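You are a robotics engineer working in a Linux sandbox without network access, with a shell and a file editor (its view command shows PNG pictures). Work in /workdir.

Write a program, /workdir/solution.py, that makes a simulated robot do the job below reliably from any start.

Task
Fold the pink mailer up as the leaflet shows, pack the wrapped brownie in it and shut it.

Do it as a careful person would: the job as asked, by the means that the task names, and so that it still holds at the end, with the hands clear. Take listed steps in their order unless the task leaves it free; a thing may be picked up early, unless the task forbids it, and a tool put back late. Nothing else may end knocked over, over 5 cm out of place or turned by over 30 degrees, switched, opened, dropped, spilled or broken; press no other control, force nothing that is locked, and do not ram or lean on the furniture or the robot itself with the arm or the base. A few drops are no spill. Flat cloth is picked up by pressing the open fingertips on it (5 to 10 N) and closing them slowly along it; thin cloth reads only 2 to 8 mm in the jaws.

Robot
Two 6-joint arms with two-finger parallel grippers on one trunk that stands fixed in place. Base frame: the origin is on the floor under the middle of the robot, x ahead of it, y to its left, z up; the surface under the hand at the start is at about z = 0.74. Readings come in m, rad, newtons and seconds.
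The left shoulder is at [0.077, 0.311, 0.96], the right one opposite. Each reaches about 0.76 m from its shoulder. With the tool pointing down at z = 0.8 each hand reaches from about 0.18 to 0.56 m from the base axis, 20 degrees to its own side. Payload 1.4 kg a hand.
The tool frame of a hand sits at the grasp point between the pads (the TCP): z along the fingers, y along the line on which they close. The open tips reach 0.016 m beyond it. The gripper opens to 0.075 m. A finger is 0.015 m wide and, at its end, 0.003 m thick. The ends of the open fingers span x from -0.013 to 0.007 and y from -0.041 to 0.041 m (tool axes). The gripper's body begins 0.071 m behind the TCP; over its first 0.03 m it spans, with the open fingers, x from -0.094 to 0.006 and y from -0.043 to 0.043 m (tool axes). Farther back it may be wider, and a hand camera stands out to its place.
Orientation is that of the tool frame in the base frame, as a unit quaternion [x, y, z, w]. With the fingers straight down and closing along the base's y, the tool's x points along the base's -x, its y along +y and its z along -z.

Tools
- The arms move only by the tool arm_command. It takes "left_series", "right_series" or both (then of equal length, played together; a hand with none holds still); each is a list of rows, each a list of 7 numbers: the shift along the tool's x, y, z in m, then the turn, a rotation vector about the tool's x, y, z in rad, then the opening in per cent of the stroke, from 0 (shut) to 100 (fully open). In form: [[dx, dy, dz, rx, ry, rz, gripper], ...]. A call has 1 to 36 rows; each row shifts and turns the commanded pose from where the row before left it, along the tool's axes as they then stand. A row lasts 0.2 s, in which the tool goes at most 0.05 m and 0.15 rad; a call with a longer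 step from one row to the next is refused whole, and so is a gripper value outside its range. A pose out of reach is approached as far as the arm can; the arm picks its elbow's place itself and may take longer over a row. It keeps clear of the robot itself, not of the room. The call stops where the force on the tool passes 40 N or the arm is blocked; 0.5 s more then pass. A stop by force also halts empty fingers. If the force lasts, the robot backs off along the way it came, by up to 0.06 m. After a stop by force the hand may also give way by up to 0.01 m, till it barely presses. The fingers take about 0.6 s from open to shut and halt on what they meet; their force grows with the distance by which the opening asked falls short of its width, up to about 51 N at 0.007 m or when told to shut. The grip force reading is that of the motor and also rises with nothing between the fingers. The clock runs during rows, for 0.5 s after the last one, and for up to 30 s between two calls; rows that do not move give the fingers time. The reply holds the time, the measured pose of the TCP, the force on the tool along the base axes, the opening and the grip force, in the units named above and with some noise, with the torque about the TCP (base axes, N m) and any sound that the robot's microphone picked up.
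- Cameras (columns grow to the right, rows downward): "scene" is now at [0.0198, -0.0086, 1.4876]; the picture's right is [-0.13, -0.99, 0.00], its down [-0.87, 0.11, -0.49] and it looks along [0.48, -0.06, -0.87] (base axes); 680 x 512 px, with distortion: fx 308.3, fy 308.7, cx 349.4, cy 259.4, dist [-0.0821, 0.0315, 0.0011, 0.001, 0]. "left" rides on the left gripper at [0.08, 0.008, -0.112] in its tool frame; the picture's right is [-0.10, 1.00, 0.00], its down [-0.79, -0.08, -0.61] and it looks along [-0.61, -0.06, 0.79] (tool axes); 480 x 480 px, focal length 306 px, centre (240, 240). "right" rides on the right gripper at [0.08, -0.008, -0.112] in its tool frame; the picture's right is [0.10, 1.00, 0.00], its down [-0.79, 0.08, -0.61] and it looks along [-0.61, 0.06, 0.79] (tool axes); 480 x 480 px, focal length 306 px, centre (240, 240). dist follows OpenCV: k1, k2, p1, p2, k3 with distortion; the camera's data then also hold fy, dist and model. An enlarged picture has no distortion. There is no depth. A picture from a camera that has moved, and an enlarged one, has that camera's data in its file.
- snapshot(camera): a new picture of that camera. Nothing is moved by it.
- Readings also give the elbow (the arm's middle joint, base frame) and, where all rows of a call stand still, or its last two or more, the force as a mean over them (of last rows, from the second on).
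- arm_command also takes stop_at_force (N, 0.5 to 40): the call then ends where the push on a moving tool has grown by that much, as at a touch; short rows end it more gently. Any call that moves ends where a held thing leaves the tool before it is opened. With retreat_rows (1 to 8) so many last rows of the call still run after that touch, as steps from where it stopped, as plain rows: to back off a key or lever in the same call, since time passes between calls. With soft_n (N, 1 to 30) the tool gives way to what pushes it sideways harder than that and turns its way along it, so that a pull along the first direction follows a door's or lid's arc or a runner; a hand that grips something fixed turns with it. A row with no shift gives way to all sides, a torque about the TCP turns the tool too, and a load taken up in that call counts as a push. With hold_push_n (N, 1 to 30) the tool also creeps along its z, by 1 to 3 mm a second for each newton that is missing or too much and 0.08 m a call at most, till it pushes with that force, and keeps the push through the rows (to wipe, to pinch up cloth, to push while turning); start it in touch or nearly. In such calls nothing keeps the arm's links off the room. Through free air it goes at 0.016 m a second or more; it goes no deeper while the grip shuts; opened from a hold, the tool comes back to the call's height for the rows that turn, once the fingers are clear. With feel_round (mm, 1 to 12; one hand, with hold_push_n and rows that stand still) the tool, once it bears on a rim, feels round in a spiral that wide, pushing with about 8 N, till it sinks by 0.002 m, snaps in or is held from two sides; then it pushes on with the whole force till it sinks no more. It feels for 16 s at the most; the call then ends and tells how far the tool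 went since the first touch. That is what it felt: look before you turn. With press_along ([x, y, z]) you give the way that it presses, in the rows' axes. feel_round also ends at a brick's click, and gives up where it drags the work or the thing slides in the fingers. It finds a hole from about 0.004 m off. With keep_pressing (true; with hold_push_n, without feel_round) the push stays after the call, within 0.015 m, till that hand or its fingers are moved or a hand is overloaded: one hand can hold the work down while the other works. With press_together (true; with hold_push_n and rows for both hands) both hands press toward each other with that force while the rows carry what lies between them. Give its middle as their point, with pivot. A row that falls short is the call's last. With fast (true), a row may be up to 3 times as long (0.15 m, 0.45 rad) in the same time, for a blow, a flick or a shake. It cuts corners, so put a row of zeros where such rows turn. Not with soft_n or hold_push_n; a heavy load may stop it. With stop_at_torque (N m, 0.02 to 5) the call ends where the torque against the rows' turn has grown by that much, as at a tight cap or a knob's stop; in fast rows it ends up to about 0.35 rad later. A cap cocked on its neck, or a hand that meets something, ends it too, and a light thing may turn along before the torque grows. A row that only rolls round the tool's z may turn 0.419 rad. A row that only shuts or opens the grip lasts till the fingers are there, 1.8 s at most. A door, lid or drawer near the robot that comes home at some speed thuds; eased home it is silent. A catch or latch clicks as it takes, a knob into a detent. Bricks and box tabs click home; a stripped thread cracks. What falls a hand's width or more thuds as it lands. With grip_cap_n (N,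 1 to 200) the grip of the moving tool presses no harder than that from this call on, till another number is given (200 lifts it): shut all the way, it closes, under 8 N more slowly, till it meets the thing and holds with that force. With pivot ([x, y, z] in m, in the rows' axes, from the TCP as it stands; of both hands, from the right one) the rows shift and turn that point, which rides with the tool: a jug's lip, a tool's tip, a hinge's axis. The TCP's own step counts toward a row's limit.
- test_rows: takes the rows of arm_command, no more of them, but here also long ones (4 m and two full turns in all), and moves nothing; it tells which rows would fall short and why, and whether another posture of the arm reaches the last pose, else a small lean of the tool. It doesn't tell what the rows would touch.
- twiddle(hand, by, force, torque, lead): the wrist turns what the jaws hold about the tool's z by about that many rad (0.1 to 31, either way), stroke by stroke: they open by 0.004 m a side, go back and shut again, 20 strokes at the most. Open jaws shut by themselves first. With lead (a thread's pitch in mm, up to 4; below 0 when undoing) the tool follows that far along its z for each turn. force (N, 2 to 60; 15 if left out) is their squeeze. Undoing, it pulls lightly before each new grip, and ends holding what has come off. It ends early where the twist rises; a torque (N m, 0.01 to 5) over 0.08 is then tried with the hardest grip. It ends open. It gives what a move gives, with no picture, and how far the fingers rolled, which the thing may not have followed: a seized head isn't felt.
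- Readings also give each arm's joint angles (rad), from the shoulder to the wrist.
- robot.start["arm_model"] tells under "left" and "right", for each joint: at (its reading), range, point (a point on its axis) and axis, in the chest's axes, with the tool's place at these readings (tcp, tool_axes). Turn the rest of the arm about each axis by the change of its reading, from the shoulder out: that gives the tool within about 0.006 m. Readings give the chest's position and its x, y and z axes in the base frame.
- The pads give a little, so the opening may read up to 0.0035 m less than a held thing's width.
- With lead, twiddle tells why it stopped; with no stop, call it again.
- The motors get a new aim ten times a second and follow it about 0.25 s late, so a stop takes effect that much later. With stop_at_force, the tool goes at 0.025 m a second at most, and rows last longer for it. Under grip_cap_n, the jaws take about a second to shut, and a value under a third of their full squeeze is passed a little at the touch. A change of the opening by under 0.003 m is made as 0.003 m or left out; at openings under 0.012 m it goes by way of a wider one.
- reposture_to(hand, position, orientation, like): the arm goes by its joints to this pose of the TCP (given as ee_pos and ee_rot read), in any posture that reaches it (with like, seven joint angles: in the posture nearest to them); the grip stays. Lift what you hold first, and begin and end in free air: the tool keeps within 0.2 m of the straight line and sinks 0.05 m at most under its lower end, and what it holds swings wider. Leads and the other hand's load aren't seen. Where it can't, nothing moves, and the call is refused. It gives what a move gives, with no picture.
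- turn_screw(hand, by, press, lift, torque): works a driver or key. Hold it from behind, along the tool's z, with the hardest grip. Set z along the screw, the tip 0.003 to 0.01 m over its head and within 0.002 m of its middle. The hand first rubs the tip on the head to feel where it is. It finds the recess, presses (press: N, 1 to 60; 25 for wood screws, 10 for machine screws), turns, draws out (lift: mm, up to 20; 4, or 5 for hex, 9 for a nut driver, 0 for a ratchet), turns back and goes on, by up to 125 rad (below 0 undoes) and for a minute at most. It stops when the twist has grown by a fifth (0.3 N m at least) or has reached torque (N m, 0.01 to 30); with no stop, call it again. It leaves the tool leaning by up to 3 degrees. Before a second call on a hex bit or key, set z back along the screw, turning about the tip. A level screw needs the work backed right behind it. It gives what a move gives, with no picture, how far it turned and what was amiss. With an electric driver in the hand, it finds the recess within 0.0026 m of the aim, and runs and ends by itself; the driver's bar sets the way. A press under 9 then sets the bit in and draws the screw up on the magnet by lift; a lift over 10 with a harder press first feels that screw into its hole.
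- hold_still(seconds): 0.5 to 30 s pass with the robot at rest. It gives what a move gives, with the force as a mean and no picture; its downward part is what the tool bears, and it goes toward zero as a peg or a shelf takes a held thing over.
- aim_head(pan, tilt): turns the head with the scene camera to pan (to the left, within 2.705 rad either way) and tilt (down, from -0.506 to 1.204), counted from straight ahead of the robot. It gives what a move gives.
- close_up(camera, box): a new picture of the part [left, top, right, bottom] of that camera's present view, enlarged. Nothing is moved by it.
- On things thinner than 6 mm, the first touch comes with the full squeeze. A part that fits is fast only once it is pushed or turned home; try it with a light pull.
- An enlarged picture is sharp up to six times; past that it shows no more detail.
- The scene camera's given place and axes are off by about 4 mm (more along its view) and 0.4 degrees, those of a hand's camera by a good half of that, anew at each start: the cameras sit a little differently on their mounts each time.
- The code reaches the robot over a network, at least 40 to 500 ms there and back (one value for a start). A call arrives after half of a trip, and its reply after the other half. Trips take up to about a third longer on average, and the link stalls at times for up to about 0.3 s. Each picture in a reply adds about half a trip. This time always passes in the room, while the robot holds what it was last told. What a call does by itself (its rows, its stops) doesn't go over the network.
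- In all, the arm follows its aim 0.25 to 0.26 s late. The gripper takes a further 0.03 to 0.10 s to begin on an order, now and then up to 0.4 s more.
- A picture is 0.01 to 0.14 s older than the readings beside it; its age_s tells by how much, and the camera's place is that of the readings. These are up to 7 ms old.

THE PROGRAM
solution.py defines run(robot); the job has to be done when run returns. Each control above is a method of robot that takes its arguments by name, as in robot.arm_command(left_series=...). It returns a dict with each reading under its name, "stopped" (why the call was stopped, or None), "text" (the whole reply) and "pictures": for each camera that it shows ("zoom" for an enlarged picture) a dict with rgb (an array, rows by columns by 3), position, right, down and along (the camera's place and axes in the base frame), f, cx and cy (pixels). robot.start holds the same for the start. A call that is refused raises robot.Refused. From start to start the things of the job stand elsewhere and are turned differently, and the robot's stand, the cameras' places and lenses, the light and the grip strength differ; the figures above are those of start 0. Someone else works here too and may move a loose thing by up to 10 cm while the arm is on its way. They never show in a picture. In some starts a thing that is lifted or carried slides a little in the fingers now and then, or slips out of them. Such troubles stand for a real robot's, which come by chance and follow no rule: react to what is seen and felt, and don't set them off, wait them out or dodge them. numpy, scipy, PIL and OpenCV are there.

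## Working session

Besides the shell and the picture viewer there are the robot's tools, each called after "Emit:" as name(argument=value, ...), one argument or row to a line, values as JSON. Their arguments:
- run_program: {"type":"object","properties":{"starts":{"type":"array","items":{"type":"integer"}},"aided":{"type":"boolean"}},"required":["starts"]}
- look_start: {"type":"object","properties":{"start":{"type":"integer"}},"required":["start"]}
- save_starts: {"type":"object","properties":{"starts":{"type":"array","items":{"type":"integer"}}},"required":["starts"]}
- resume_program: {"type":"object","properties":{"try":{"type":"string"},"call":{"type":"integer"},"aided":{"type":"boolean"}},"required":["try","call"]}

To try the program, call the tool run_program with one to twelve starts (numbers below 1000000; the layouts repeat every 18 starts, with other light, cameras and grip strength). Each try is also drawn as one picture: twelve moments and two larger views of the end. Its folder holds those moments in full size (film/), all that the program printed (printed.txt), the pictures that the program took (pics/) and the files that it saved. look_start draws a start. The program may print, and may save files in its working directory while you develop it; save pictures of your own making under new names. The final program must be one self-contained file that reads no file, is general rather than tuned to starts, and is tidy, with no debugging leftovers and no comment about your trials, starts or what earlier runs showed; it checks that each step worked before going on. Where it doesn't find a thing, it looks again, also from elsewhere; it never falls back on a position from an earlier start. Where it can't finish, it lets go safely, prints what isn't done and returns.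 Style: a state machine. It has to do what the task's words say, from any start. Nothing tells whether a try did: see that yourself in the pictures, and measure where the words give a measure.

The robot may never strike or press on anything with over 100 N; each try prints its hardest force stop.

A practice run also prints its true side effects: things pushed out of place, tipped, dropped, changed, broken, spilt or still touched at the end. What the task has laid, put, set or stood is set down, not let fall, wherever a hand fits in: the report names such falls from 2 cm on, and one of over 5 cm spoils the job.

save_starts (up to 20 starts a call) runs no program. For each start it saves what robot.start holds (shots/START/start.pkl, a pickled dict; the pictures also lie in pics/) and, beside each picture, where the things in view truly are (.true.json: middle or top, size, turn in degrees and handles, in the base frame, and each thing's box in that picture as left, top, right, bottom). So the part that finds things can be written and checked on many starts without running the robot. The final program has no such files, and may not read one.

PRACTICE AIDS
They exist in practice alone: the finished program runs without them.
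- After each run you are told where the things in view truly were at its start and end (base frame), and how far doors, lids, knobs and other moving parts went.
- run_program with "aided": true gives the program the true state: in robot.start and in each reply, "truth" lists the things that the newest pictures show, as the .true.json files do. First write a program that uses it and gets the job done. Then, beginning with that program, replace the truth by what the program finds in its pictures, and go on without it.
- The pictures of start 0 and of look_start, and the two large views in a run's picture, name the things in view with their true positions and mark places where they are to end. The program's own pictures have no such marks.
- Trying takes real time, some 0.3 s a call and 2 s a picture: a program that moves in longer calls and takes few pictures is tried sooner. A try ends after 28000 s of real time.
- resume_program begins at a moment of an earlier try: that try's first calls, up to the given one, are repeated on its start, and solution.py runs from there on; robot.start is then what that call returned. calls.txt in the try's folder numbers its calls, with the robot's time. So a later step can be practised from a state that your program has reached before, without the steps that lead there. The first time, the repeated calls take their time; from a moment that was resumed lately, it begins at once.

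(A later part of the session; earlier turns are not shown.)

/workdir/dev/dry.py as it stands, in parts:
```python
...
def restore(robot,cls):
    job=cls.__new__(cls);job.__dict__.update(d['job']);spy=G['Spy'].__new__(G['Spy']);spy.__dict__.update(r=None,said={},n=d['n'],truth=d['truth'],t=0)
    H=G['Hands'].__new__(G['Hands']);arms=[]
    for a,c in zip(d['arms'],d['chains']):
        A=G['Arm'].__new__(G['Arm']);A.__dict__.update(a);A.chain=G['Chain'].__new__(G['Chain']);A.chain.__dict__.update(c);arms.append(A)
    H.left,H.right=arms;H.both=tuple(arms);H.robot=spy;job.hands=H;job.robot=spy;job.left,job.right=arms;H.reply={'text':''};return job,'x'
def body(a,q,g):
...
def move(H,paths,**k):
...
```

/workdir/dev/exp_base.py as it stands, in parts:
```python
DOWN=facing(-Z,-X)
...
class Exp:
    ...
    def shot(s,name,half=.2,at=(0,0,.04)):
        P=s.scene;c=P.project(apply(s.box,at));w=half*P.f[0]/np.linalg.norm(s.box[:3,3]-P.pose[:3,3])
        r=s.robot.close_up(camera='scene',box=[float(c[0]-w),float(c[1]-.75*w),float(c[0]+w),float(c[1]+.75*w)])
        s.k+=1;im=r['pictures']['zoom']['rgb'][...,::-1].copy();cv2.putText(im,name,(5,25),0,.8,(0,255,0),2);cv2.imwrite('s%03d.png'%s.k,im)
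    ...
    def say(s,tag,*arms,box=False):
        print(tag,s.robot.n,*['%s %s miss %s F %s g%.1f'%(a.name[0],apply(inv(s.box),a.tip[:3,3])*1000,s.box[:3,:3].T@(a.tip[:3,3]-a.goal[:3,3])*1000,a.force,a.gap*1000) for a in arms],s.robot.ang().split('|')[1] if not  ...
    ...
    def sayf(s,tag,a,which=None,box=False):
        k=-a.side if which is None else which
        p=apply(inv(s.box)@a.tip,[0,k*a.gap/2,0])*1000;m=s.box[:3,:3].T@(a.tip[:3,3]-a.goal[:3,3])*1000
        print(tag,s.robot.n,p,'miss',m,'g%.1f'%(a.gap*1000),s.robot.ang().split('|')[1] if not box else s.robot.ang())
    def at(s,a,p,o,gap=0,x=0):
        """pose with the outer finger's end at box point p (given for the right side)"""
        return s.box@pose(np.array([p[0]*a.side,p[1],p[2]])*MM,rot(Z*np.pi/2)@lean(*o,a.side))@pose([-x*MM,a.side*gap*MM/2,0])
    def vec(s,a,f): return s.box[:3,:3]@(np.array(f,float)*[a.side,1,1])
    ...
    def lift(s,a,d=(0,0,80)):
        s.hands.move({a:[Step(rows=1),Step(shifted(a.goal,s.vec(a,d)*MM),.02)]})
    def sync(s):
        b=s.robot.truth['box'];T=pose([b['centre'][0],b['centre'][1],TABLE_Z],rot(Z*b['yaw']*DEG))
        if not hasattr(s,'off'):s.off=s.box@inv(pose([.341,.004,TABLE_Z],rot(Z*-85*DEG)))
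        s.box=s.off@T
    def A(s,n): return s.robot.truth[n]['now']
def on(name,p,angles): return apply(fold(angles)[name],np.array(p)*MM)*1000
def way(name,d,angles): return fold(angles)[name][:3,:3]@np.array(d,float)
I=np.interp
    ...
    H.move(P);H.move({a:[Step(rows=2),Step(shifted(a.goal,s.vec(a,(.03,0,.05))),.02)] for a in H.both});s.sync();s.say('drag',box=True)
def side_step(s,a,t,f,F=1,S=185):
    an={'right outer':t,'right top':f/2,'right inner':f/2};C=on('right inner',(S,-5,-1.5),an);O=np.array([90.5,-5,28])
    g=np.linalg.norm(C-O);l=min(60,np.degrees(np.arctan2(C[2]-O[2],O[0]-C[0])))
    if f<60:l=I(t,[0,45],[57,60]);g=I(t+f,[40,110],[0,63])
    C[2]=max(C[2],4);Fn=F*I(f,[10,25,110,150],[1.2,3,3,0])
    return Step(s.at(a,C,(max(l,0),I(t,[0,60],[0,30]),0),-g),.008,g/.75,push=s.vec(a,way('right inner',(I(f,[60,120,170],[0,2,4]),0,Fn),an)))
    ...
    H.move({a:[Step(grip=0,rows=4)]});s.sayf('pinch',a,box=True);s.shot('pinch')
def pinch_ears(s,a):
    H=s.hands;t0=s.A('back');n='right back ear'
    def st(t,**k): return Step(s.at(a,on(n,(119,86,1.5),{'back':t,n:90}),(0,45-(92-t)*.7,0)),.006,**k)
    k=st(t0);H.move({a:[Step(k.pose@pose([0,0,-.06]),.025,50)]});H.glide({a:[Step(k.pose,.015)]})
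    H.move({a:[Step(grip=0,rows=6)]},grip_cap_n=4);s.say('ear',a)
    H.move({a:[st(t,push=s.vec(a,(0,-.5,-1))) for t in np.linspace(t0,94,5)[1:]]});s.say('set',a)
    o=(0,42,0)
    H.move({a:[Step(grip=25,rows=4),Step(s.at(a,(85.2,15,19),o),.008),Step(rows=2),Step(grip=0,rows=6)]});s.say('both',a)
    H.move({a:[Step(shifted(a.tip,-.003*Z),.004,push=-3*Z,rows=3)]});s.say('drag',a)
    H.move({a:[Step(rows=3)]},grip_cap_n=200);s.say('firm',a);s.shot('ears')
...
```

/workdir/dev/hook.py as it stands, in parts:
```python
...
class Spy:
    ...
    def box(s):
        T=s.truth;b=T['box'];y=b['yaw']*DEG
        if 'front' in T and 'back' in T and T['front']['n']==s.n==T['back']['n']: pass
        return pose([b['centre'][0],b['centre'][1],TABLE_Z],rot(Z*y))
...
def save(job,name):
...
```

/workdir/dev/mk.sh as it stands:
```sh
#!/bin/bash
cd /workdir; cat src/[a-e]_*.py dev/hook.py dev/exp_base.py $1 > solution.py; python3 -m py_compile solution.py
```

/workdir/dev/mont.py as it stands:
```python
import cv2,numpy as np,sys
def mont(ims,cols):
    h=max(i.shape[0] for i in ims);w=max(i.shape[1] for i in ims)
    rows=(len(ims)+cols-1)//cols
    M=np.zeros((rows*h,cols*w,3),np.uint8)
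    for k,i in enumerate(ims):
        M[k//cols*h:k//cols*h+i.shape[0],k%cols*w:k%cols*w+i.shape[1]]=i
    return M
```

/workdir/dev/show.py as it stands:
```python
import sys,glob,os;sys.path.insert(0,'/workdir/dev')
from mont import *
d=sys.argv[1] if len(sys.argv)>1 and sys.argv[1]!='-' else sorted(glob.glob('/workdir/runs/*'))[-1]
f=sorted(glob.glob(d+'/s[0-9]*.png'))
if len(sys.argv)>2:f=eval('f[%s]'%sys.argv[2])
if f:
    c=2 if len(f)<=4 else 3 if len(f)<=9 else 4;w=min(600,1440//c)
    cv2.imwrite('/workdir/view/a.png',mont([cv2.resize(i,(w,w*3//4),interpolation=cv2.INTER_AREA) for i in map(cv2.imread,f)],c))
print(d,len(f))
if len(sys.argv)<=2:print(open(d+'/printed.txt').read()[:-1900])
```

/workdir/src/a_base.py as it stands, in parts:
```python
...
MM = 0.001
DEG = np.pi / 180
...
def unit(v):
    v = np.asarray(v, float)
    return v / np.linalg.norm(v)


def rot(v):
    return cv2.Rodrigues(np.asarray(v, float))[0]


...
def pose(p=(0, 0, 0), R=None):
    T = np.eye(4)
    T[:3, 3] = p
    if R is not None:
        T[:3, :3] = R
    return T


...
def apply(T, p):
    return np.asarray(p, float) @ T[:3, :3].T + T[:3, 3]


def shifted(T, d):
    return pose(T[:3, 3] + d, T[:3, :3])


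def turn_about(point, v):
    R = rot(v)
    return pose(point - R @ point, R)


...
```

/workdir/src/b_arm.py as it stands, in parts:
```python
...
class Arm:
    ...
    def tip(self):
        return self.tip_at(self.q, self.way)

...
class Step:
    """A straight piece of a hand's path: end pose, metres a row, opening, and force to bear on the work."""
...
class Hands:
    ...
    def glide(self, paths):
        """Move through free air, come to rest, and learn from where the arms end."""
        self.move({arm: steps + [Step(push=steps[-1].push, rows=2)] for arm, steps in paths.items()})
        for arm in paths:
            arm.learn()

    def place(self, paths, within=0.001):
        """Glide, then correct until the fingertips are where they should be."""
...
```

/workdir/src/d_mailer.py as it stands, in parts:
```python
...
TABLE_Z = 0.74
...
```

Emit:
resume_program(
  try="034_start5",
  call=173,
  aided=true,
)

```text
start 5: the program ran to its end; ended at 502 s after 26 calls; force stops 0; side effects: mailer right front ear is still touched; mailer right back ear is still touched; mailer left side is still touched; mailer left inner is still touched; picture: runs/040_start5/film.png
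truly, at the start (base frame, m): pink mailer middle [0.341, 0.004, 0.741], turned -85.0 degrees; wrapped brownie middle [0.446, -0.252, 0.754], turned -179.0 degrees; pink mailer inside top [0.345, 0.005, 0.743], turned -85.0 degrees; pink mailer left outer wall middle [0.33, 0.121, 0.741], turned to -0.0 degrees (shut 90.0, open 0.0); pink mailer left wall top middle [0.327, 0.153, 0.741], turned to 0.0 degrees (shut 90.0, open 0.0); pink mailer left front ear middle [0.247, 0.106, 0.741], turned to -0.0 degrees (shut 90.0, open 0.0); pink mailer left inner wall middle [0.324, 0.185, 0.741], turned to 0.0 degrees (shut 90.0, open 0.0); pink mailer left back ear middle [0.415, 0.121, 0.741], turned to 0.0 degrees (shut 90.0, open 0.0); pink mailer front wall middle [0.256, -0.003, 0.741], turned to 0.0 degrees (shut 90.0, open 0.0); pink mailer back wall middle [0.426, 0.012, 0.741], turned to -0.0 degrees (shut 90.0, open 0.0); pink mailer left lid wing middle [0.501, 0.117, 0.741], turned to 0.0 degrees (shut 90.0, open 0.0); pink mailer lid middle [0.509, 0.02, 0.741], turned to -0.0 degrees (shut 90.0, open 0.0); pink mailer right outer wall middle [0.351, -0.113, 0.741], turned to -0.0 degrees (shut 90.0, open 0.0); pink mailer right front ear middle [0.267, -0.113, 0.741], turned to -0.0 degrees (shut 90.0, open 0.0); pink mailer right back ear middle [0.434, -0.098, 0.741], turned to 0.0 degrees (shut 90.0, open 0.0); pink mailer right wall top middle [0.354, -0.145, 0.741], turned to 0.0 degrees (shut 90.0, open 0.0)
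truly, at the end (base frame, m): pink mailer middle [0.391, -0.003, 0.741], turned -85.0 degrees; wrapped brownie middle [0.446, -0.252, 0.754], turned -179.0 degrees; pink mailer inside top [0.395, -0.002, 0.743], turned -85.0 degrees; pink mailer left wall top middle [0.383, 0.082, 0.799], turned to 98.9 degrees (shut 90.0, open 0.0); pink mailer left inner wall middle [0.385, 0.068, 0.772], turned to 59.9 degrees (shut 90.0, open 0.0); pink mailer left outer wall middle [0.383, 0.085, 0.771], turned to 89.9 degrees (shut 90.0, open 0.0); pink mailer right back ear middle [0.429, -0.084, 0.769], turned to 91.8 degrees (shut 90.0, open 0.0); pink mailer left front ear middle [0.352, 0.079, 0.77], turned to 89.6 degrees (shut 90.0, open 0.0); pink mailer right front ear middle [0.367, -0.089, 0.77], turned to 92.0 degrees (shut 90.0, open 0.0); pink mailer left back ear middle [0.414, 0.085, 0.769], turned to 89.6 degrees (shut 90.0, open 0.0); pink mailer right outer wall middle [0.402, -0.12, 0.742], turned to 0.9 degrees (shut 90.0, open 0.0); pink mailer right wall top middle [0.404, -0.152, 0.742], turned to 0.7 degrees (shut 90.0, open 0.0); pink mailer front wall middle [0.334, -0.008, 0.77], turned to 89.2 degrees (shut 90.0, open 0.0); pink mailer back wall middle [0.447, 0.002, 0.771], turned to 91.3 degrees (shut 90.0, open 0.0); pink mailer right inner wall middle [0.407, -0.184, 0.744], turned to 0.4 degrees (shut 90.0, open 0.0); pink mailer right lid wing middle [0.455, -0.096, 0.855], turned to 0.0 degrees (shut 90.0, open 0.0)
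truly, parts that move: pink mailer left outer wall turns from 90 (shut) to 0 (open) degrees: -0 at the start, -0 to 90.4 on the way, 89.9 at the end; pink mailer left wall top turns from 90 (shut) to 0 (open) degrees: 0 at the start, 0 to 99.6 on the way, 98.9 at the end; pink mailer left front ear turns from 90 (shut) to 0 (open) degrees: -0 at the start, -0 to 92.4 on the way, 89.6 at the end; pink mailer left inner wall turns from 90 (shut) to 0 (open) degrees: 0 at the start, 0 to 59.9 on the way, 59.9 at the end; pink mailer left back ear turns from 90 (shut) to 0 (open) degrees: 0 at the start, 0 to 90.2 on the way, 89.6 at the end; pink mailer front wall turns from 90 (shut) to 0 (open) degrees: 0 at the start, 0 to 89.9 on the way, 89.2 at the end; pink mailer back wall turns from 90 (shut) to 0 (open) degrees: -0 at the start, -0 to 91.4 on the way, 91.3 at the end; pink mailer left lid wing turns from 90 (shut) to 0 (open) degrees: 0 at the start, -12.1 to 14.5 on the way, -2.1 at the end
restored /workdir/state/ears_173_438.7_240548506.pkl 0.0220
ear 176 r [85.4 35.2 41.1] miss [ 0.2 -1.5 -0.6] F [-6.4 -4.8  2.3] g2.9  front=89.8 back=67.7 RFE=92.8 RBE=90.2 LFE=92.4 LBE=86.5 LW=14.5?
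set 177 r [85.2 20.4 29.4] miss [ 0.  -0.3  0.8] F [ 2.  -1.1  6.5] g2.9  back=89.7
both 178 r [85.6 14.4 19.2] miss [ 0.4 -0.6  0.2] F [-5.8 -5.1  4.1] g2.9  back=85.5 RFE=91.2
drag 179 r [87.  10.9 13.2] miss [ 1.4 -3.5 -3. ] F [-5.6 -3.8  6.6] g2.9  back=91.0
firm 180 r [86.5 11.7 13.7] miss [ 0.9 -2.7 -2.5] F [-5.1 -3.1  3.2] g2.2  
wing 183 l [-117.3   94.7  122.8] miss [-3.3  6.7  2.8] F [-9.2  1.5  0.3] g0.0  lid=-3.8 RFE=87.2 RBE=87.7 LW=-12.1
wing 184 l [-191.4   -1.3   87.5] miss [-1.4 -1.3 -2.5] F [ 7.3 -1.3 -2.6] g0.0  lid=-1.2
free 184 box [0.403, -0.002, 0.743] -90.0 2 | 
== ckpt earsR call 184 t 471.1
tilt 186 l [-228.3  -36.2    2.2] miss [-0.3 -1.2 -1.8] F [0.2 1.2 3.3] g0.0 r [85.1  4.3 17.2] miss [ 1.6 -3.  -2.7] F [ 5.8  5.4 -4.9] g2.2 box [0.392, 0.0, 0.753] -87.0 6 | RO=5.0
down 189 box [0.394, 0.001, 0.742] -87.0 0 | RFE=89.1 RBE=89.3 RO=1.0 LO=9.8 LT=5.5 LI=4.9
roll 190 [-111.1   -5.    54. ] miss [ 1.3 -0.1  0.9] g52.1  RFE=91.8 RBE=91.6 LBE=89.4 LW=-2.1 LO=88.2
roll 192 [-88.7  -5.8  28.6] miss [ 1.4 -0.8  0.5] g54.6  LO=90.4 LT=66.6 LI=15.1
roll 194 [-86.4  -4.1  30.5] miss [3.4 0.8 2.5] g32.1  LT=99.6 LI=32.4
roll 196 [-85.8  -3.4  31.1] miss [8.1 1.6 4.1] g18.7  LFE=90.4 LI=58.9
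pinch 198 [-85.7  -3.   31.5] miss [8.2 2.1 4.5] g18.7 box [0.391, -0.003, 0.741] -85.0 0 | 
== ckpt sideL call 199 t 501.3
```

```bash
cd /workdir; python3 dev/show.py - 3:
```

```text
/workdir/runs/040_start5 4
```

View /workdir/view/a.png

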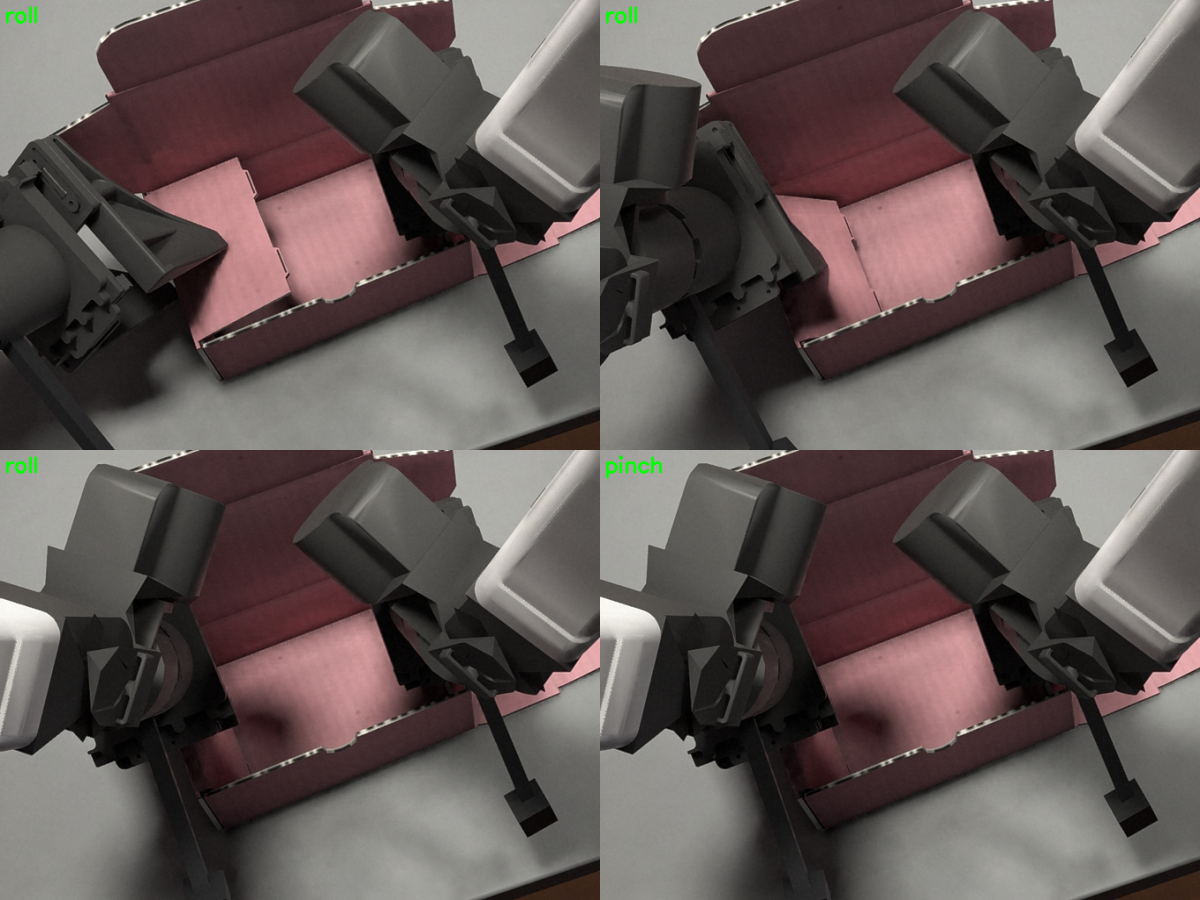

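```bash
cd /workdir; python3 - <<'E'
s=open('dev/exp_base.py').read()
i=s.index('def side_step');j=s.index('def pinch_ears')
s=s[:i]+'''def side_step(s,a,t,f,F=1):
    top=min(66,f*.8 if f>20 else f/2);an={'right outer':t,'right top':top,'right inner':f-top}
    C=on('right inner',(I(f,[30,90,120,140,160,180],[185,200,200,185,179,178]),-5,-1.5),an);O=np.array([90.5,-5,37])
    g=np.linalg.norm(C-O);l=min(60,np.degrees(np.arctan2(C[2]-O[2],O[0]-C[0])))
    if f<60:l=I(t,[0,45],[57,60]);g=I(t+f,[40,110],[0,58])
    if f>=130:l=0;C[2]=O[2];g=O[0]-C[0]
    C[2]=max(C[2],4);Fn=F*I(f,[10,25,100,140],[1.2,3,2,0])
    return Step(s.at(a,C,(max(l,0),I(t,[0,60],[0,30]),0),-g),.008,g/.75,push=s.vec(a,way('right inner',(0,0,Fn),an)))
def side(s,a,b):
    H=s.hands;o=(57,0,0)
    H.move({a:[Step(s.at(a,(235,-25,40),o),.025,0)]})
    T0=b.goal;ax=s.box[:3,1]*-a.side
    H.glide({b:[Step(rows=2),Step(shifted(turn_about(apply(s.box,[-.088*a.side,0,0]),ax*7*DEG)@T0,.003*Z),.004,rows=4)],a:[Step(s.at(a,(228,-35,4),o),.01)]});s.say('tilt',box=True)
    H.move({a:[Step(s.at(a,(185,-25,4),o),.008)]})
    H.move({b:[Step(T0,.004,rows=4),Step(push=-5*Z,rows=2)]});s.say('down',box=True);s.sync()
    for P in([(t,8*min(1,t/15)) for t in range(0,91,10)]+[(90,f) for f in range(20,91,10)],[(90,f) for f in range(100,141,10)],[(90,f) for f in (150,160,170,176,176)]):
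        H.move({a:[side_step(s,a,*p) for p in P]});s.sayf('roll',a)
'''+s[j:]
open('dev/exp_base.py','w').write(s)
E
cat > dev/e.py <<'E'
def run(robot):
    s,tag=restore(robot,Exp)
    L,R=s.left,s.right;H=s.hands;s.sync();a=L
    side(s,L,R);save(s,'rolled')
    H.move({a:[Step(shifted(a.goal,-.006*Z),.003,push=-5*Z,rows=3)]});s.sayf('down',a)
    H.move({a:[Step(grip=0,push=-5*Z,rows=6)]},grip_cap_n=12);s.sayf('cap12',a)
    H.move({a:[Step(shifted(a.goal,-.003*Z),.003,push=-15*Z,rows=5)]});s.sayf('down',a);s.shot('down');save(s,'sideL')
    H.move({a:[Step(grip=40,rows=5),Step(shifted(a.goal,s.vec(a,(20,-30,80))*MM))]},grip_cap_n=200);s.sayf('open',a,box=True);s.shot('open')
E
dev/mk.sh dev/e.py; python3 dev/dry.py earsR_184
```

```text
dry ok 11 moves
```

Emit:
resume_program(
  try="040_start5",
  call=184,
  aided=true,
)

```text
start 5: the program ran to its end; ended at 509 s after 14 calls; force stops 0; side effects: mailer right front ear is still touched; mailer right back ear is still touched; picture: runs/041_start5/film.png
truly, at the start (base frame, m): pink mailer middle [0.341, 0.004, 0.741], turned -85.0 degrees; wrapped brownie middle [0.446, -0.252, 0.754], turned -179.0 degrees; pink mailer inside top [0.345, 0.005, 0.743], turned -85.0 degrees; pink mailer left outer wall middle [0.33, 0.121, 0.741], turned to -0.0 degrees (shut 90.0, open 0.0); pink mailer left wall top middle [0.327, 0.153, 0.741], turned to 0.0 degrees (shut 90.0, open 0.0); pink mailer left front ear middle [0.247, 0.106, 0.741], turned to -0.0 degrees (shut 90.0, open 0.0); pink mailer left inner wall middle [0.324, 0.185, 0.741], turned to 0.0 degrees (shut 90.0, open 0.0); pink mailer left back ear middle [0.415, 0.121, 0.741], turned to 0.0 degrees (shut 90.0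, open 0.0); pink mailer front wall middle [0.256, -0.003, 0.741], turned to 0.0 degrees (shut 90.0, open 0.0); pink mailer back wall middle [0.426, 0.012, 0.741], turned to -0.0 degrees (shut 90.0, open 0.0); pink mailer left lid wing middle [0.501, 0.117, 0.741], turned to 0.0 degrees (shut 90.0, open 0.0); pink mailer lid middle [0.509, 0.02, 0.741], turned to -0.0 degrees (shut 90.0, open 0.0); pink mailer right outer wall middle [0.351, -0.113, 0.741], turned to -0.0 degrees (shut 90.0, open 0.0); pink mailer right front ear middle [0.267, -0.113, 0.741], turned to -0.0 degrees (shut 90.0, open 0.0); pink mailer right back ear middle [0.434, -0.098, 0.741], turned to 0.0 degrees (shut 90.0, open 0.0); pink mailer right wall top middle [0.354, -0.145, 0.741], turned to 0.0 degrees (shut 90.0, open 0.0)
truly, at the end (base frame, m): pink mailer middle [0.392, -0.003, 0.741], turned -85.0 degrees; wrapped brownie middle [0.446, -0.252, 0.754], turned -179.0 degrees; pink mailer inside top [0.396, -0.002, 0.743], turned -85.0 degrees; pink mailer right back ear middle [0.43, -0.084, 0.769], turned to 91.5 degrees (shut 90.0, open 0.0); pink mailer right front ear middle [0.367, -0.089, 0.77], turned to 91.7 degrees (shut 90.0, open 0.0); pink mailer right outer wall middle [0.402, -0.12, 0.742], turned to 0.9 degrees (shut 90.0, open 0.0); pink mailer left inner wall middle [0.383, 0.096, 0.81], turned to 34.0 degrees (shut 90.0, open 0.0); pink mailer right wall top middle [0.405, -0.152, 0.742], turned to 0.7 degrees (shut 90.0, open 0.0); pink mailer left wall top middle [0.381, 0.12, 0.79], turned to 57.5 degrees (shut 90.0, open 0.0); pink mailer left lid wing middle [0.439, 0.1, 0.855], turned to -2.1 degrees (shut 90.0, open 0.0); pink mailer left front ear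 middle [0.353, 0.079, 0.77], turned to 90.2 degrees (shut 90.0, open 0.0); pink mailer back wall middle [0.447, 0.002, 0.771], turned to 91.3 degrees (shut 90.0, open 0.0); pink mailer right inner wall middle [0.408, -0.183, 0.744], turned to 0.4 degrees (shut 90.0, open 0.0); pink mailer front wall middle [0.335, -0.007, 0.77], turned to 89.0 degrees (shut 90.0, open 0.0); pink mailer right lid wing middle [0.455, -0.096, 0.855], turned to 0.0 degrees (shut 90.0, open 0.0); pink mailer left outer wall middle [0.383, 0.104, 0.764], turned to 51.6 degrees (shut 90.0, open 0.0)
truly, parts that move: pink mailer left outer wall turns from 90 (shut) to 0 (open) degrees: -0 at the start, -0 to 90.5 on the way, 51.6 at the end; pink mailer left wall top turns from 90 (shut) to 0 (open) degrees: 0 at the start, 0 to 99.3 on the way, 57.5 at the end; pink mailer left front ear turns from 90 (shut) to 0 (open) degrees: -0 at the start, -0 to 92.4 on the way, 90.2 at the end; pink mailer left inner wall turns from 90 (shut) to 0 (open) degrees: 0 at the start, 0 to 60.4 on the way, 34 at the end; pink mailer left back ear turns from 90 (shut) to 0 (open) degrees: 0 at the start, 0 to 90.1 on the way, 89.6 at the end; pink mailer front wall turns from 90 (shut) to 0 (open) degrees: 0 at the start, 0 to 89.9 on the way, 89 at the end; pink mailer back wall turns from 90 (shut) to 0 (open) degrees: -0 at the start, -0 to 91.4 on the way, 91.3 at the end; pink mailer left lid wing turns from 90 (shut) to 0 (open) degrees: 0 at the start, -12.1 to 14.5 on the way, -2.1 at the end
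restored /workdir/state/earsR_184_471.1_241780772.pkl 0.0000
tilt 186 box [0.392, 0.0, 0.753] -87.0 6 | front=89.1 back=90.5 RFE=88.2 RBE=88.4 RO=5.0 LFE=92.3 LBE=86.4? LW=-12.1?
down 188 box [0.394, 0.001, 0.742] -87.0 0 | RO=0.9 LO=9.7 LT=5.6 LI=5.0
roll 190 [-90.3  -3.9  37.2] miss [-0.2  1.1  0.1] g61.2  RFE=92.2 RBE=92.0 LBE=90.1 LW=-2.1 LO=90.4 LT=73.6 LI=13.7
roll 191 [-85.3  -1.8  41. ] miss [4.5 3.3 4.3] g29.7  LT=99.3 LI=34.0
roll 192 [-85.6  -0.1  42.2] miss [6.1 4.9 5.4] g15.4  LI=60.3
== ckpt rolled call 192 t 499.3
down 193 [-85.6  -0.5  42.4] miss [ 6.1  4.6 11.6] g15.4  
cap12 194 [-85.8  -0.3  42.3] miss [ 6.1  4.7 11.5] g15.8  
down 195 [-86.4  -0.2  36.7] miss [6.3 4.8 8.9] g17.6  
== ckpt sideL call 196 t 505.1
open 197 [-115.8  -31.1  109.1] miss [3.1 3.9 1.4] g29.9 box [0.392, -0.003, 0.741] -85.0 0 | LFE=90.2 LO=51.7 LT=57.5 LI=34.0
```

```bash
cd /workdir; python3 - <<'E'
s=open('dev/exp_base.py').read()
i=s.index('def side_step');j=s.index('def side(')
s=s[:i]+'''def side_step(s,a,t,f,F=1):
    top=I(f,[0,26,113,159,180],[0,13,99,99,70]);an={'right outer':t,'right top':top,'right inner':f-top}
    C=on('right inner',(I(f,[30,90],[185,199]),-5,-1.5),an);O=np.array([90.5,-5,37])
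    g=np.linalg.norm(C-O);l=min(60,np.degrees(np.arctan2(C[2]-O[2],O[0]-C[0])))
    if f<60:l=I(t,[0,45],[57,60]);g=I(t+f,[40,110],[0,58])
    if l<-4:l=-4;g=90.5+(60-C[2])*.07-C[0]
    C[2]=max(C[2],4);Fn=F*I(f,[10,25,90,150,165],[1.2,3,2.2,2.2,0])
    return Step(s.at(a,C,(l,I(t,[0,60],[0,30]),0),-g),.008,g/.75,push=s.vec(a,Fn*way('right inner',(0,0,1),an)*[I(f,[90,115],[1,0]),1,1]))
'''+s[j:]
s=s.replace("[(90,f) for f in range(100,141,10)],[(90,f) for f in (150,160,170,176,176)]","[(90,f) for f in range(100,151,10)],[(90,f) for f in (156,162,168,174,180,180,180)]")
open('dev/exp_base.py','w').write(s)
E
cat > dev/e.py <<'E'
def run(robot):
    s,tag=restore(robot,Exp)
    L,R=s.left,s.right;H=s.hands;s.sync();a=L
    side(s,L,R);save(s,'rolled')
    H.move({a:[Step(grip=0,rows=6)]},grip_cap_n=12);s.sayf('cap12',a)
    if s.A('left top')+s.A('left inner')<170:H.move({a:[Step(rows=6)]},grip_cap_n=200);s.sayf('cap200',a)
    H.move({a:[Step(shifted(a.goal,-.003*Z),.003,push=-15*Z,rows=5)]});s.sayf('down',a);s.shot('down');save(s,'sideL')
    H.move({a:[Step(grip=40,rows=5),Step(shifted(a.goal,s.vec(a,(10,-30,80))*MM))]},grip_cap_n=200);s.sayf('open',a,box=True);s.shot('open')
E
dev/mk.sh dev/e.py; python3 dev/dry.py earsR_184
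```

```text
move 6 line [38, 715, 697] hand18 
dry ok 11 moves
```

Emit:
resume_program(
  try="040_start5",
  call=184,
  aided=true,
)

```text
start 5: the program crashed; ended at 509 s after 14 calls; force stops 1, the hardest at 40 N; side effects: mailer is still touched; mailer right front ear is still touched; mailer right back ear is still touched; mailer left inner is still touched; picture: runs/042_start5/film.png
truly, at the start (base frame, m): pink mailer middle [0.341, 0.004, 0.741], turned -85.0 degrees; wrapped brownie middle [0.446, -0.252, 0.754], turned -179.0 degrees; pink mailer inside top [0.345, 0.005, 0.743], turned -85.0 degrees; pink mailer left outer wall middle [0.33, 0.121, 0.741], turned to -0.0 degrees (shut 90.0, open 0.0); pink mailer left wall top middle [0.327, 0.153, 0.741], turned to 0.0 degrees (shut 90.0, open 0.0); pink mailer left front ear middle [0.247, 0.106, 0.741], turned to -0.0 degrees (shut 90.0, open 0.0); pink mailer left inner wall middle [0.324, 0.185, 0.741], turned to 0.0 degrees (shut 90.0, open 0.0); pink mailer left back ear middle [0.415, 0.121, 0.741], turned to 0.0 degrees (shut 90.0, open 0.0); pink mailer front wall middle [0.256, -0.003, 0.741], turned to 0.0 degrees (shut 90.0, open 0.0); pink mailer back wall middle [0.426, 0.012, 0.741], turned to -0.0 degrees (shut 90.0, open 0.0); pink mailer left lid wing middle [0.501, 0.117, 0.741], turned to 0.0 degrees (shut 90.0, open 0.0); pink mailer lid middle [0.509, 0.02, 0.741], turned to -0.0 degrees (shut 90.0, open 0.0); pink mailer right outer wall middle [0.351, -0.113, 0.741], turned to -0.0 degrees (shut 90.0, open 0.0); pink mailer right front ear middle [0.267, -0.113, 0.741], turned to -0.0 degrees (shut 90.0, open 0.0); pink mailer right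 back ear middle [0.434, -0.098, 0.741], turned to 0.0 degrees (shut 90.0, open 0.0); pink mailer right wall top middle [0.354, -0.145, 0.741], turned to 0.0 degrees (shut 90.0, open 0.0)
truly, at the end (base frame, m): pink mailer middle [0.393, -0.003, 0.742], turned -86.0 degrees; wrapped brownie middle [0.446, -0.252, 0.754], turned -179.0 degrees; pink mailer inside top [0.397, -0.003, 0.743], turned -86.0 degrees; pink mailer left outer wall middle [0.387, 0.085, 0.771], turned to 89.7 degrees (shut 90.0, open 0.0); pink mailer left inner wall middle [0.387, 0.079, 0.772], turned to 100.9 degrees (shut 90.0, open 0.0); pink mailer left front ear middle [0.354, 0.079, 0.77], turned to 89.5 degrees (shut 90.0, open 0.0); pink mailer right front ear middle [0.367, -0.09, 0.77], turned to 91.6 degrees (shut 90.0, open 0.0); pink mailer left wall top middle [0.387, 0.082, 0.8], turned to 79.4 degrees (shut 90.0, open 0.0); pink mailer right outer wall middle [0.402, -0.12, 0.742], turned to 0.7 degrees (shut 90.0, open 0.0); pink mailer left back ear middle [0.418, 0.084, 0.769], turned to 89.5 degrees (shut 90.0, open 0.0); pink mailer right wall top middle [0.404, -0.153, 0.742], turned to 0.8 degrees (shut 90.0, open 0.0); pink mailer front wall middle [0.336, -0.007, 0.77], turned to 87.9 degrees (shut 90.0, open 0.0); pink mailer back wall middle [0.449, 0.001, 0.771], turned to 91.1 degrees (shut 90.0, open 0.0); pink mailer right inner wall middle [0.407, -0.184, 0.743], turned to 0.4 degrees (shut 90.0, open 0.0); pink mailer right lid wing middle [0.456, -0.097, 0.855], turned to 0.0 degrees (shut 90.0, open 0.0); pink mailer left lid wing middle [0.442, 0.099, 0.855], turned to -2.0 degrees (shut 90.0, open 0.0)
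truly, parts that move: pink mailer left outer wall turns from 90 (shut) to 0 (open) degrees: -0 at the start, -0 to 90.5 on the way, 89.7 at the end; pink mailer left wall top turns from 90 (shut) to 0 (open) degrees: 0 at the start, 0 to 99.4 on the way, 79.4 at the end; pink mailer left front ear turns from 90 (shut) to 0 (open) degrees: -0 at the start, -0 to 92.4 on the way, 89.5 at the end; pink mailer left inner wall turns from 90 (shut) to 0 (open) degrees: 0 at the start, 0 to 107.2 on the way, 100.9 at the end; pink mailer left back ear turns from 90 (shut) to 0 (open) degrees: 0 at the start, 0 to 91.1 on the way, 89.5 at the end; pink mailer front wall turns from 90 (shut) to 0 (open) degrees: 0 at the start, 0 to 89.3 on the way, 87.9 at the end; pink mailer back wall turns from 90 (shut) to 0 (open) degrees: -0 at the start, -0 to 91.4 on the way, 91.1 at the end; pink mailer left lid wing turns from 90 (shut) to 0 (open) degrees: 0 at the start, -2.1 to 0 on the way, -2 at the end
restored /workdir/state/earsR_184_471.1_241780772.pkl 0.0000
tilt 186 box [0.392, 0.0, 0.753] -87.0 6 | front=89.1 back=90.5 RFE=88.2 RBE=88.5 RO=5.2 LFE=92.3 LBE=86.4? LW=-12.1?
down 188 box [0.394, 0.001, 0.742] -87.0 0 | RO=0.9 LO=9.8 LT=5.7 LI=5.1
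roll 190 [-91.2  -4.5  36.4] miss [-0.7  0.7 -0.4] g61.2  RFE=91.8 RBE=91.6 LBE=90.0 LW=-2.1 LO=90.4 LT=74.9 LI=14.0
roll 191 [-87.   -1.5  36.2] miss [ 5.6  3.5 13.5] g35.9  LT=99.4 LI=38.7
   >> 192 ['stopped in row 3 (left hand): the held thing left the tool; the commanded pose is now the measured one']
roll 193 [-83.5   2.3  26.3] miss [10.6  7.4  9.9] g15.6  LT=73.8 LI=95.9
== ckpt rolled call 193 t 501.2
cap12 194 [-83.3   3.3  27.1] miss [10.8  8.4 10.6] g15.6  
cap200 195 [-82.6   3.9  26.9] miss [ 8.1  8.9 10.4] g8.8  LFE=89.9 LI=107.2
down 196 [-84.    1.6  25.5] miss [ 6.6  6.7 12. ] g8.8  
== ckpt sideL call 197 t 507.4
   >> 198 ['stops so far: 1, the hardest at 40 N', 'stopped in row 3 (left hand): the force on the tool passed its limit at 40 N (the readings are from after the stop); the commanded pose is now the measured one']
Traceback (most recent call last):
  File "solution.py", line 719, in run
    H.move({a:[Step(grip=40,rows=5),Step(shifted(a.goal,s.vec(a,(10,-30,80))*MM))]},grip_cap_n=200);s.sayf('open',a,box=True);s.shot('open')
    ~~~~~~^^^^^^^^^^^^^^^^^^^^^^^^^^^^^^^^^^^^^^^^^^^^^^^^^^^^^^^^^^^^^^^^^^^^^^^^^^^^^^^^^^^^^^^^^
  File "solution.py", line 290, in move
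    raise Trouble("the arms were " + stop)
<run_path>.Trouble: the arms were stopped in row 3 (left hand): the force on the tool passed its limit at 40 N (the readings are from after the stop); the commanded pose is now the measured one
```

```bash
cd /workdir; cat > dev/e.py <<'E'
def run(robot):
    s,tag=restore(robot,Exp)
    L,R=s.left,s.right;H=s.hands;s.sync();a=L
    H.move({a:[Step(a.tip,rows=4)]});s.sayf('relax',a)
    H.move({a:[Step(grip=30,rows=6)]},grip_cap_n=200);s.sayf('open',a)
    H.move({a:[Step(shifted(a.goal,s.vec(a,(0,-30,70))*MM))]});s.sayf('up',a,box=True);s.shot('open',.13);s.sync();save(s,'openL')
    if s.A('left inner')<80:return
    o=(25,15,60)
    H.move({a:[Step(s.at(a,(84,0,85),o),grip=0,rows=4)]});H.place({a:[Step(s.at(a,(84,0,68),o),.01)]})
    H.move({a:[Step(s.at(a,(84,0,61),o),.003)]})
    for F in(4,8,14,22):H.move({a:[Step(push=-F*Z,rows=3)]});s.say('F%d'%F,a)
    s.lift(a,(30,0,50));s.say('end',box=True);s.shot('pressed',.13);save(s,'pressedL')
E
dev/mk.sh dev/e.py; python3 dev/dry.py sideL_197_507
```

```text
dry ok 11 moves
```

Emit:
resume_program(
  try="042_start5",
  call=197,
  aided=true,
)

```text
start 5: the program ran to its end; ended at 533 s after 16 calls; force stops 0; side effects: mailer right front ear is still touched; mailer right back ear is still touched; picture: runs/043_start5/film.png
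truly, at the start (base frame, m): pink mailer middle [0.341, 0.004, 0.741], turned -85.0 degrees; wrapped brownie middle [0.446, -0.252, 0.754], turned -179.0 degrees; pink mailer inside top [0.345, 0.005, 0.743], turned -85.0 degrees; pink mailer left outer wall middle [0.33, 0.121, 0.741], turned to -0.0 degrees (shut 90.0, open 0.0); pink mailer left wall top middle [0.327, 0.153, 0.741], turned to 0.0 degrees (shut 90.0, open 0.0); pink mailer left front ear middle [0.247, 0.106, 0.741], turned to -0.0 degrees (shut 90.0, open 0.0); pink mailer left inner wall middle [0.324, 0.185, 0.741], turned to 0.0 degrees (shut 90.0, open 0.0); pink mailer left back ear middle [0.415, 0.121, 0.741], turned to 0.0 degrees (shut 90.0, open 0.0); pink mailer front wall middle [0.256, -0.003, 0.741], turned to 0.0 degrees (shut 90.0, open 0.0); pink mailer back wall middle [0.426, 0.012, 0.741], turned to -0.0 degrees (shut 90.0, open 0.0); pink mailer left lid wing middle [0.501, 0.117, 0.741], turned to 0.0 degrees (shut 90.0, open 0.0); pink mailer lid middle [0.509, 0.02, 0.741], turned to -0.0 degrees (shut 90.0, open 0.0); pink mailer right outer wall middle [0.351, -0.113, 0.741], turned to -0.0 degrees (shut 90.0, open 0.0); pink mailer right front ear middle [0.267, -0.113, 0.741], turned to -0.0 degrees (shut 90.0, open 0.0); pink mailer right back ear middle [0.434, -0.098, 0.741], turned to 0.0 degrees (shut 90.0, open 0.0); pink mailer right wall top middle [0.354, -0.145, 0.741], turned to 0.0 degrees (shut 90.0, open 0.0)
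truly, at the end (base frame, m): pink mailer middle [0.394, -0.004, 0.742], turned -86.0 degrees; wrapped brownie middle [0.446, -0.252, 0.754], turned -179.0 degrees; pink mailer inside top [0.398, -0.004, 0.743], turned -86.0 degrees; pink mailer right front ear middle [0.368, -0.091, 0.77], turned to 91.9 degrees (shut 90.0, open 0.0); pink mailer right outer wall middle [0.403, -0.122, 0.742], turned to 0.7 degrees (shut 90.0, open 0.0); pink mailer left lid wing middle [0.443, 0.098, 0.855], turned to -2.0 degrees (shut 90.0, open 0.0); pink mailer right wall top middle [0.405, -0.154, 0.743], turned to 0.7 degrees (shut 90.0, open 0.0); pink mailer left wall top middle [0.388, 0.081, 0.8], turned to 80.6 degrees (shut 90.0, open 0.0); pink mailer back wall middle [0.45, 0.0, 0.771], turned to 91.3 degrees (shut 90.0, open 0.0); pink mailer right inner wall middle [0.407, -0.186, 0.744], turned to 0.4 degrees (shut 90.0, open 0.0); pink mailer front wall middle [0.337, -0.008, 0.77], turned to 88.1 degrees (shut 90.0, open 0.0); pink mailer left outer wall middle [0.388, 0.084, 0.771], turned to 89.6 degrees (shut 90.0, open 0.0); pink mailer left inner wall middle [0.388, 0.077, 0.772], turned to 98.6 degrees (shut 90.0, open 0.0); pink mailer right lid wing middle [0.456, -0.098, 0.856], turned to 0.0 degrees (shut 90.0, open 0.0); pink mailer left front ear middle [0.356, 0.078, 0.77], turned to 89.6 degrees (shut 90.0, open 0.0); pink mailer left back ear middle [0.419, 0.083, 0.769], turned to 89.5 degrees (shut 90.0, open 0.0)
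truly, parts that move: pink mailer left outer wall turns from 90 (shut) to 0 (open) degrees: -0 at the start, -0 to 90.5 on the way, 89.6 at the end; pink mailer left wall top turns from 90 (shut) to 0 (open) degrees: 0 at the start, 0 to 99.4 on the way, 80.6 at the end; pink mailer left front ear turns from 90 (shut) to 0 (open) degrees: -0 at the start, -0 to 92.4 on the way, 89.6 at the end; pink mailer left inner wall turns from 90 (shut) to 0 (open) degrees: 0 at the start, 0 to 107.3 on the way, 98.6 at the end; pink mailer left back ear turns from 90 (shut) to 0 (open) degrees: 0 at the start, 0 to 91.1 on the way, 89.5 at the end; pink mailer front wall turns from 90 (shut) to 0 (open) degrees: 0 at the start, 0 to 89.3 on the way, 88.1 at the end; pink mailer back wall turns from 90 (shut) to 0 (open) degrees: -0 at the start, -0 to 91.4 on the way, 91.3 at the end; pink mailer left lid wing turns from 90 (shut) to 0 (open) degrees: 0 at the start, -2.1 to 0 on the way, -2 at the end
restored /workdir/state/sideL_197_507.4_242220205.pkl 0.0020
relax 198 [-89.5   5.1  25.4] miss [ 1.3  1.6 -0.1] g8.6  front=88.2 back=91.3 RFE=92.0 RBE=91.8 LFE=89.9 LBE=89.9 LW=-2.0 LO=90.4 LT=72.9 LI=107.3
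open 199 [-97.8   2.6  25.9] miss [ 0.1 -0.9  0.1] g22.7  LT=76.7 LI=102.4
up 200 [-95.2 -23.1  96.9] miss [2.7 3.3 1.2] g22.7 box [0.394, -0.005, 0.742] -86.0 0 | 
== ckpt openL call 201 t 514.2
   >> 208 ['heard: click, click']
F4 208 l [-83.5   0.9  63.6] miss [0.5 0.9 2.6] F [ 0.  -0.5  9.6] g0.0  LT=80.6 LI=98.6
F8 209 l [-84.1   0.7  63.2] miss [-0.1  0.7  2.2] F [-0.1 -0.3 13.8] g0.0  
F14 210 l [-84.4   0.1  62.2] miss [-0.4  0.1  1.2] F [ 1.5 -0.2 19.7] g0.0  
F22 211 l [-88.4  -4.7  56.2] miss [-4.4 -4.7 -4.8] F [ 0.   1.1 24.3] g0.0  
end 212 box [0.394, -0.004, 0.742] -86.0 0 | 
== ckpt pressedL call 213 t 532.5
```

```bash
cd /workdir; python3 dev/show.py - :
```

```text
/workdir/runs/043_start5 2
```

View /workdir/view/a.png

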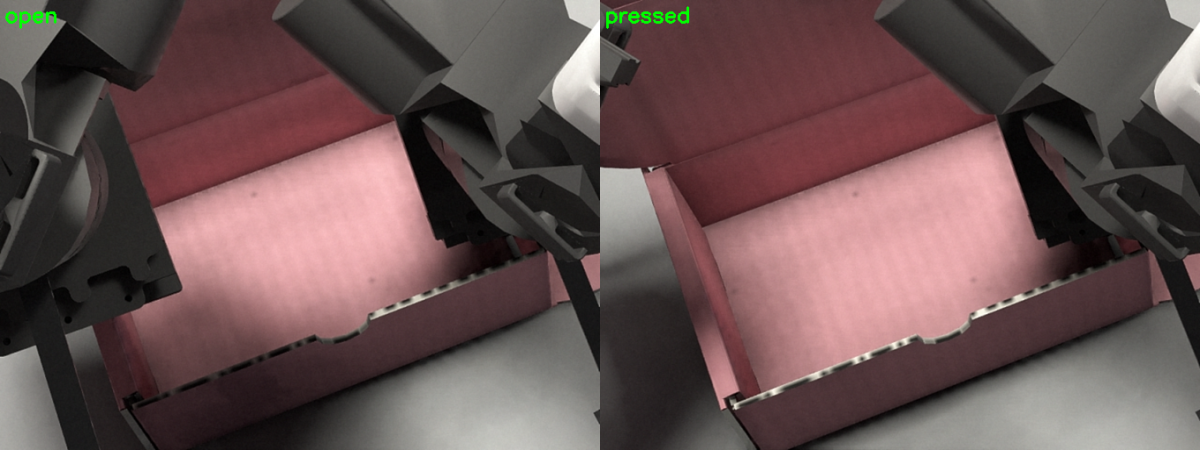

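```bash
cd /workdir; python3 - <<'E'
s=open('dev/exp_base.py').read()
s=s.replace("push=s.vec(a,Fn*way('right inner',(0,0,1),an)*[I(f,[90,115],[1,0]),1,1]))","push=s.vec(a,Fn*way('right inner',(0,0,1),an)*[I(f,[90,115],[1,0]),1,1]-Z*I(f,[105,120,150,162],[0,3,3,0])))")
s+='''def lock(s,a):
    H=s.hands
    H.move({a:[Step(grip=0,rows=6)]},grip_cap_n=200);s.sayf('pinch',a)
    H.move({a:[Step(grip=26,rows=5),Step(a.tip@pose([0,0,-.075]))]});s.sync()
    o=(25,15,60)
    H.move({a:[Step(s.at(a,(83,0,85),o),grip=0,rows=4)]});H.place({a:[Step(s.at(a,(83,0,68),o),.01)]})
    H.move({a:[Step(s.at(a,(83,0,62),o),.003),Step(push=-9*Z,rows=4)]});s.say('press',a);s.lift(a,(10,0,40))
def pinch_side(s,a):
    H=s.hands;k=s.at(a,(85,5,22),(0,38,0))
    H.move({a:[Step(k@pose([0,0,-.08]),.025,40)]});H.glide({a:[Step(k,.015)]});H.move({a:[Step(grip=0,rows=4),Step(push=-5*Z,rows=2)]},grip_cap_n=200)
def let_go(s,a,g=35):
    s.hands.move({a:[Step(a.tip,rows=2),Step(grip=g,rows=4),Step(a.tip@pose([0,0,-.09]))]})
def grasp(p,yaw,f=15):
    R=rot(Z*yaw)@DOWN
    return pose(p,rot(np.cross(unit([p[0],p[1]+.3,0]),Z)*f*DEG)@R)
def carry(s,to,yaw,over,f=0):
    H=s.hands;a=s.right;b=s.robot.truth['brownie'];y=(b['yaw']*DEG-yaw+np.pi/2)%np.pi-np.pi/2+yaw
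    k=pose([*b['centre'][:2],TABLE_Z+.006],rot(Z*y)@rot(X*f*DEG*0)@DOWN)
    H.move({a:[Step(shifted(k,.1*Z),.03,100)]});H.glide({a:[Step(k,.015)]});H.move({a:[Step(grip=50,rows=8)]},grip_cap_n=4);print('gap',a.gap,H.reply['right_finger_force'])
    e=pose([*to[:2],to[2]+.006],rot(Z*yaw)@DOWN)
    H.move({a:[Step(shifted(k,over*Z),.012),Step(shifted(e,(over+k[2,3]-e[2,3])*Z),.02)]});H.glide({a:[Step(shifted(e,.003*Z),.01)]})
    H.move({a:[Step(e,.003,rows=2),Step(grip=88,rows=5),Step(shifted(e,.1*Z),.02)]});print(s.robot.truth['brownie'])
'''
open('dev/exp_base.py','w').write(s)
E
cat > dev/e.py <<'E'
def run(robot):
    s,tag=restore(robot,Exp)
    L,R=s.left,s.right;H=s.hands;s.sync()
    pinch_side(s,L);let_go(s,R);s.say('swap',L,box=True)
    carry(s,(.505,-.22,TABLE_Z),np.pi/2,.008);s.sync();save(s,'parked')
    side(s,R,L);lock(s,R);save(s,'sides')
    carry(s,(*s.box[:2,3],TABLE_Z+.003),np.arctan2(s.box[1,0],s.box[0,0])+np.pi,.08);s.say('in',box=True);s.shot('in');save(s,'packed')
E
dev/mk.sh dev/e.py; python3 dev/dry.py pressedL
```

```text
Traceback (most recent call last):
  File "/workdir/dev/dry.py", line 38, in <module>
    G['run'](None);print('dry ok',N[0],'moves')
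    ~~~~~~~~^^^^^^
  File "<string>", line 738, in run
  File "<string>", line 730, in carry
KeyError: 'right_finger_force'
```

```bash
cd /workdir; sed -i "s/H.reply={'text':''}/H.reply={'text':'','right_finger_force':0,'left_finger_force':0}/" dev/dry.py; python3 dev/dry.py pressedL
```

```text
move 16 line [38, 739, 697] hand13 
move 17 line [38, 739, 697] hand24 Traceback (most recent call last):
  File "/workdir/dev/dry.py", line 38, in <module>
    G['run'](None);print('dry ok',N[0],'moves')
    ~~~~~~~~^^^^^^
  File "<string>", line 740, in run
  File "<string>", line 730, in carry
  File "/workdir/dev/dry.py", line 21, in move
    q=a.q;rows=a.plan(steps);L=[]
               ~~~~~~^^^^^^^
  File "<string>", line 213, in plan
sol.Trouble: the right hand cannot reach [ 0.4 -0.3  0.8]
```

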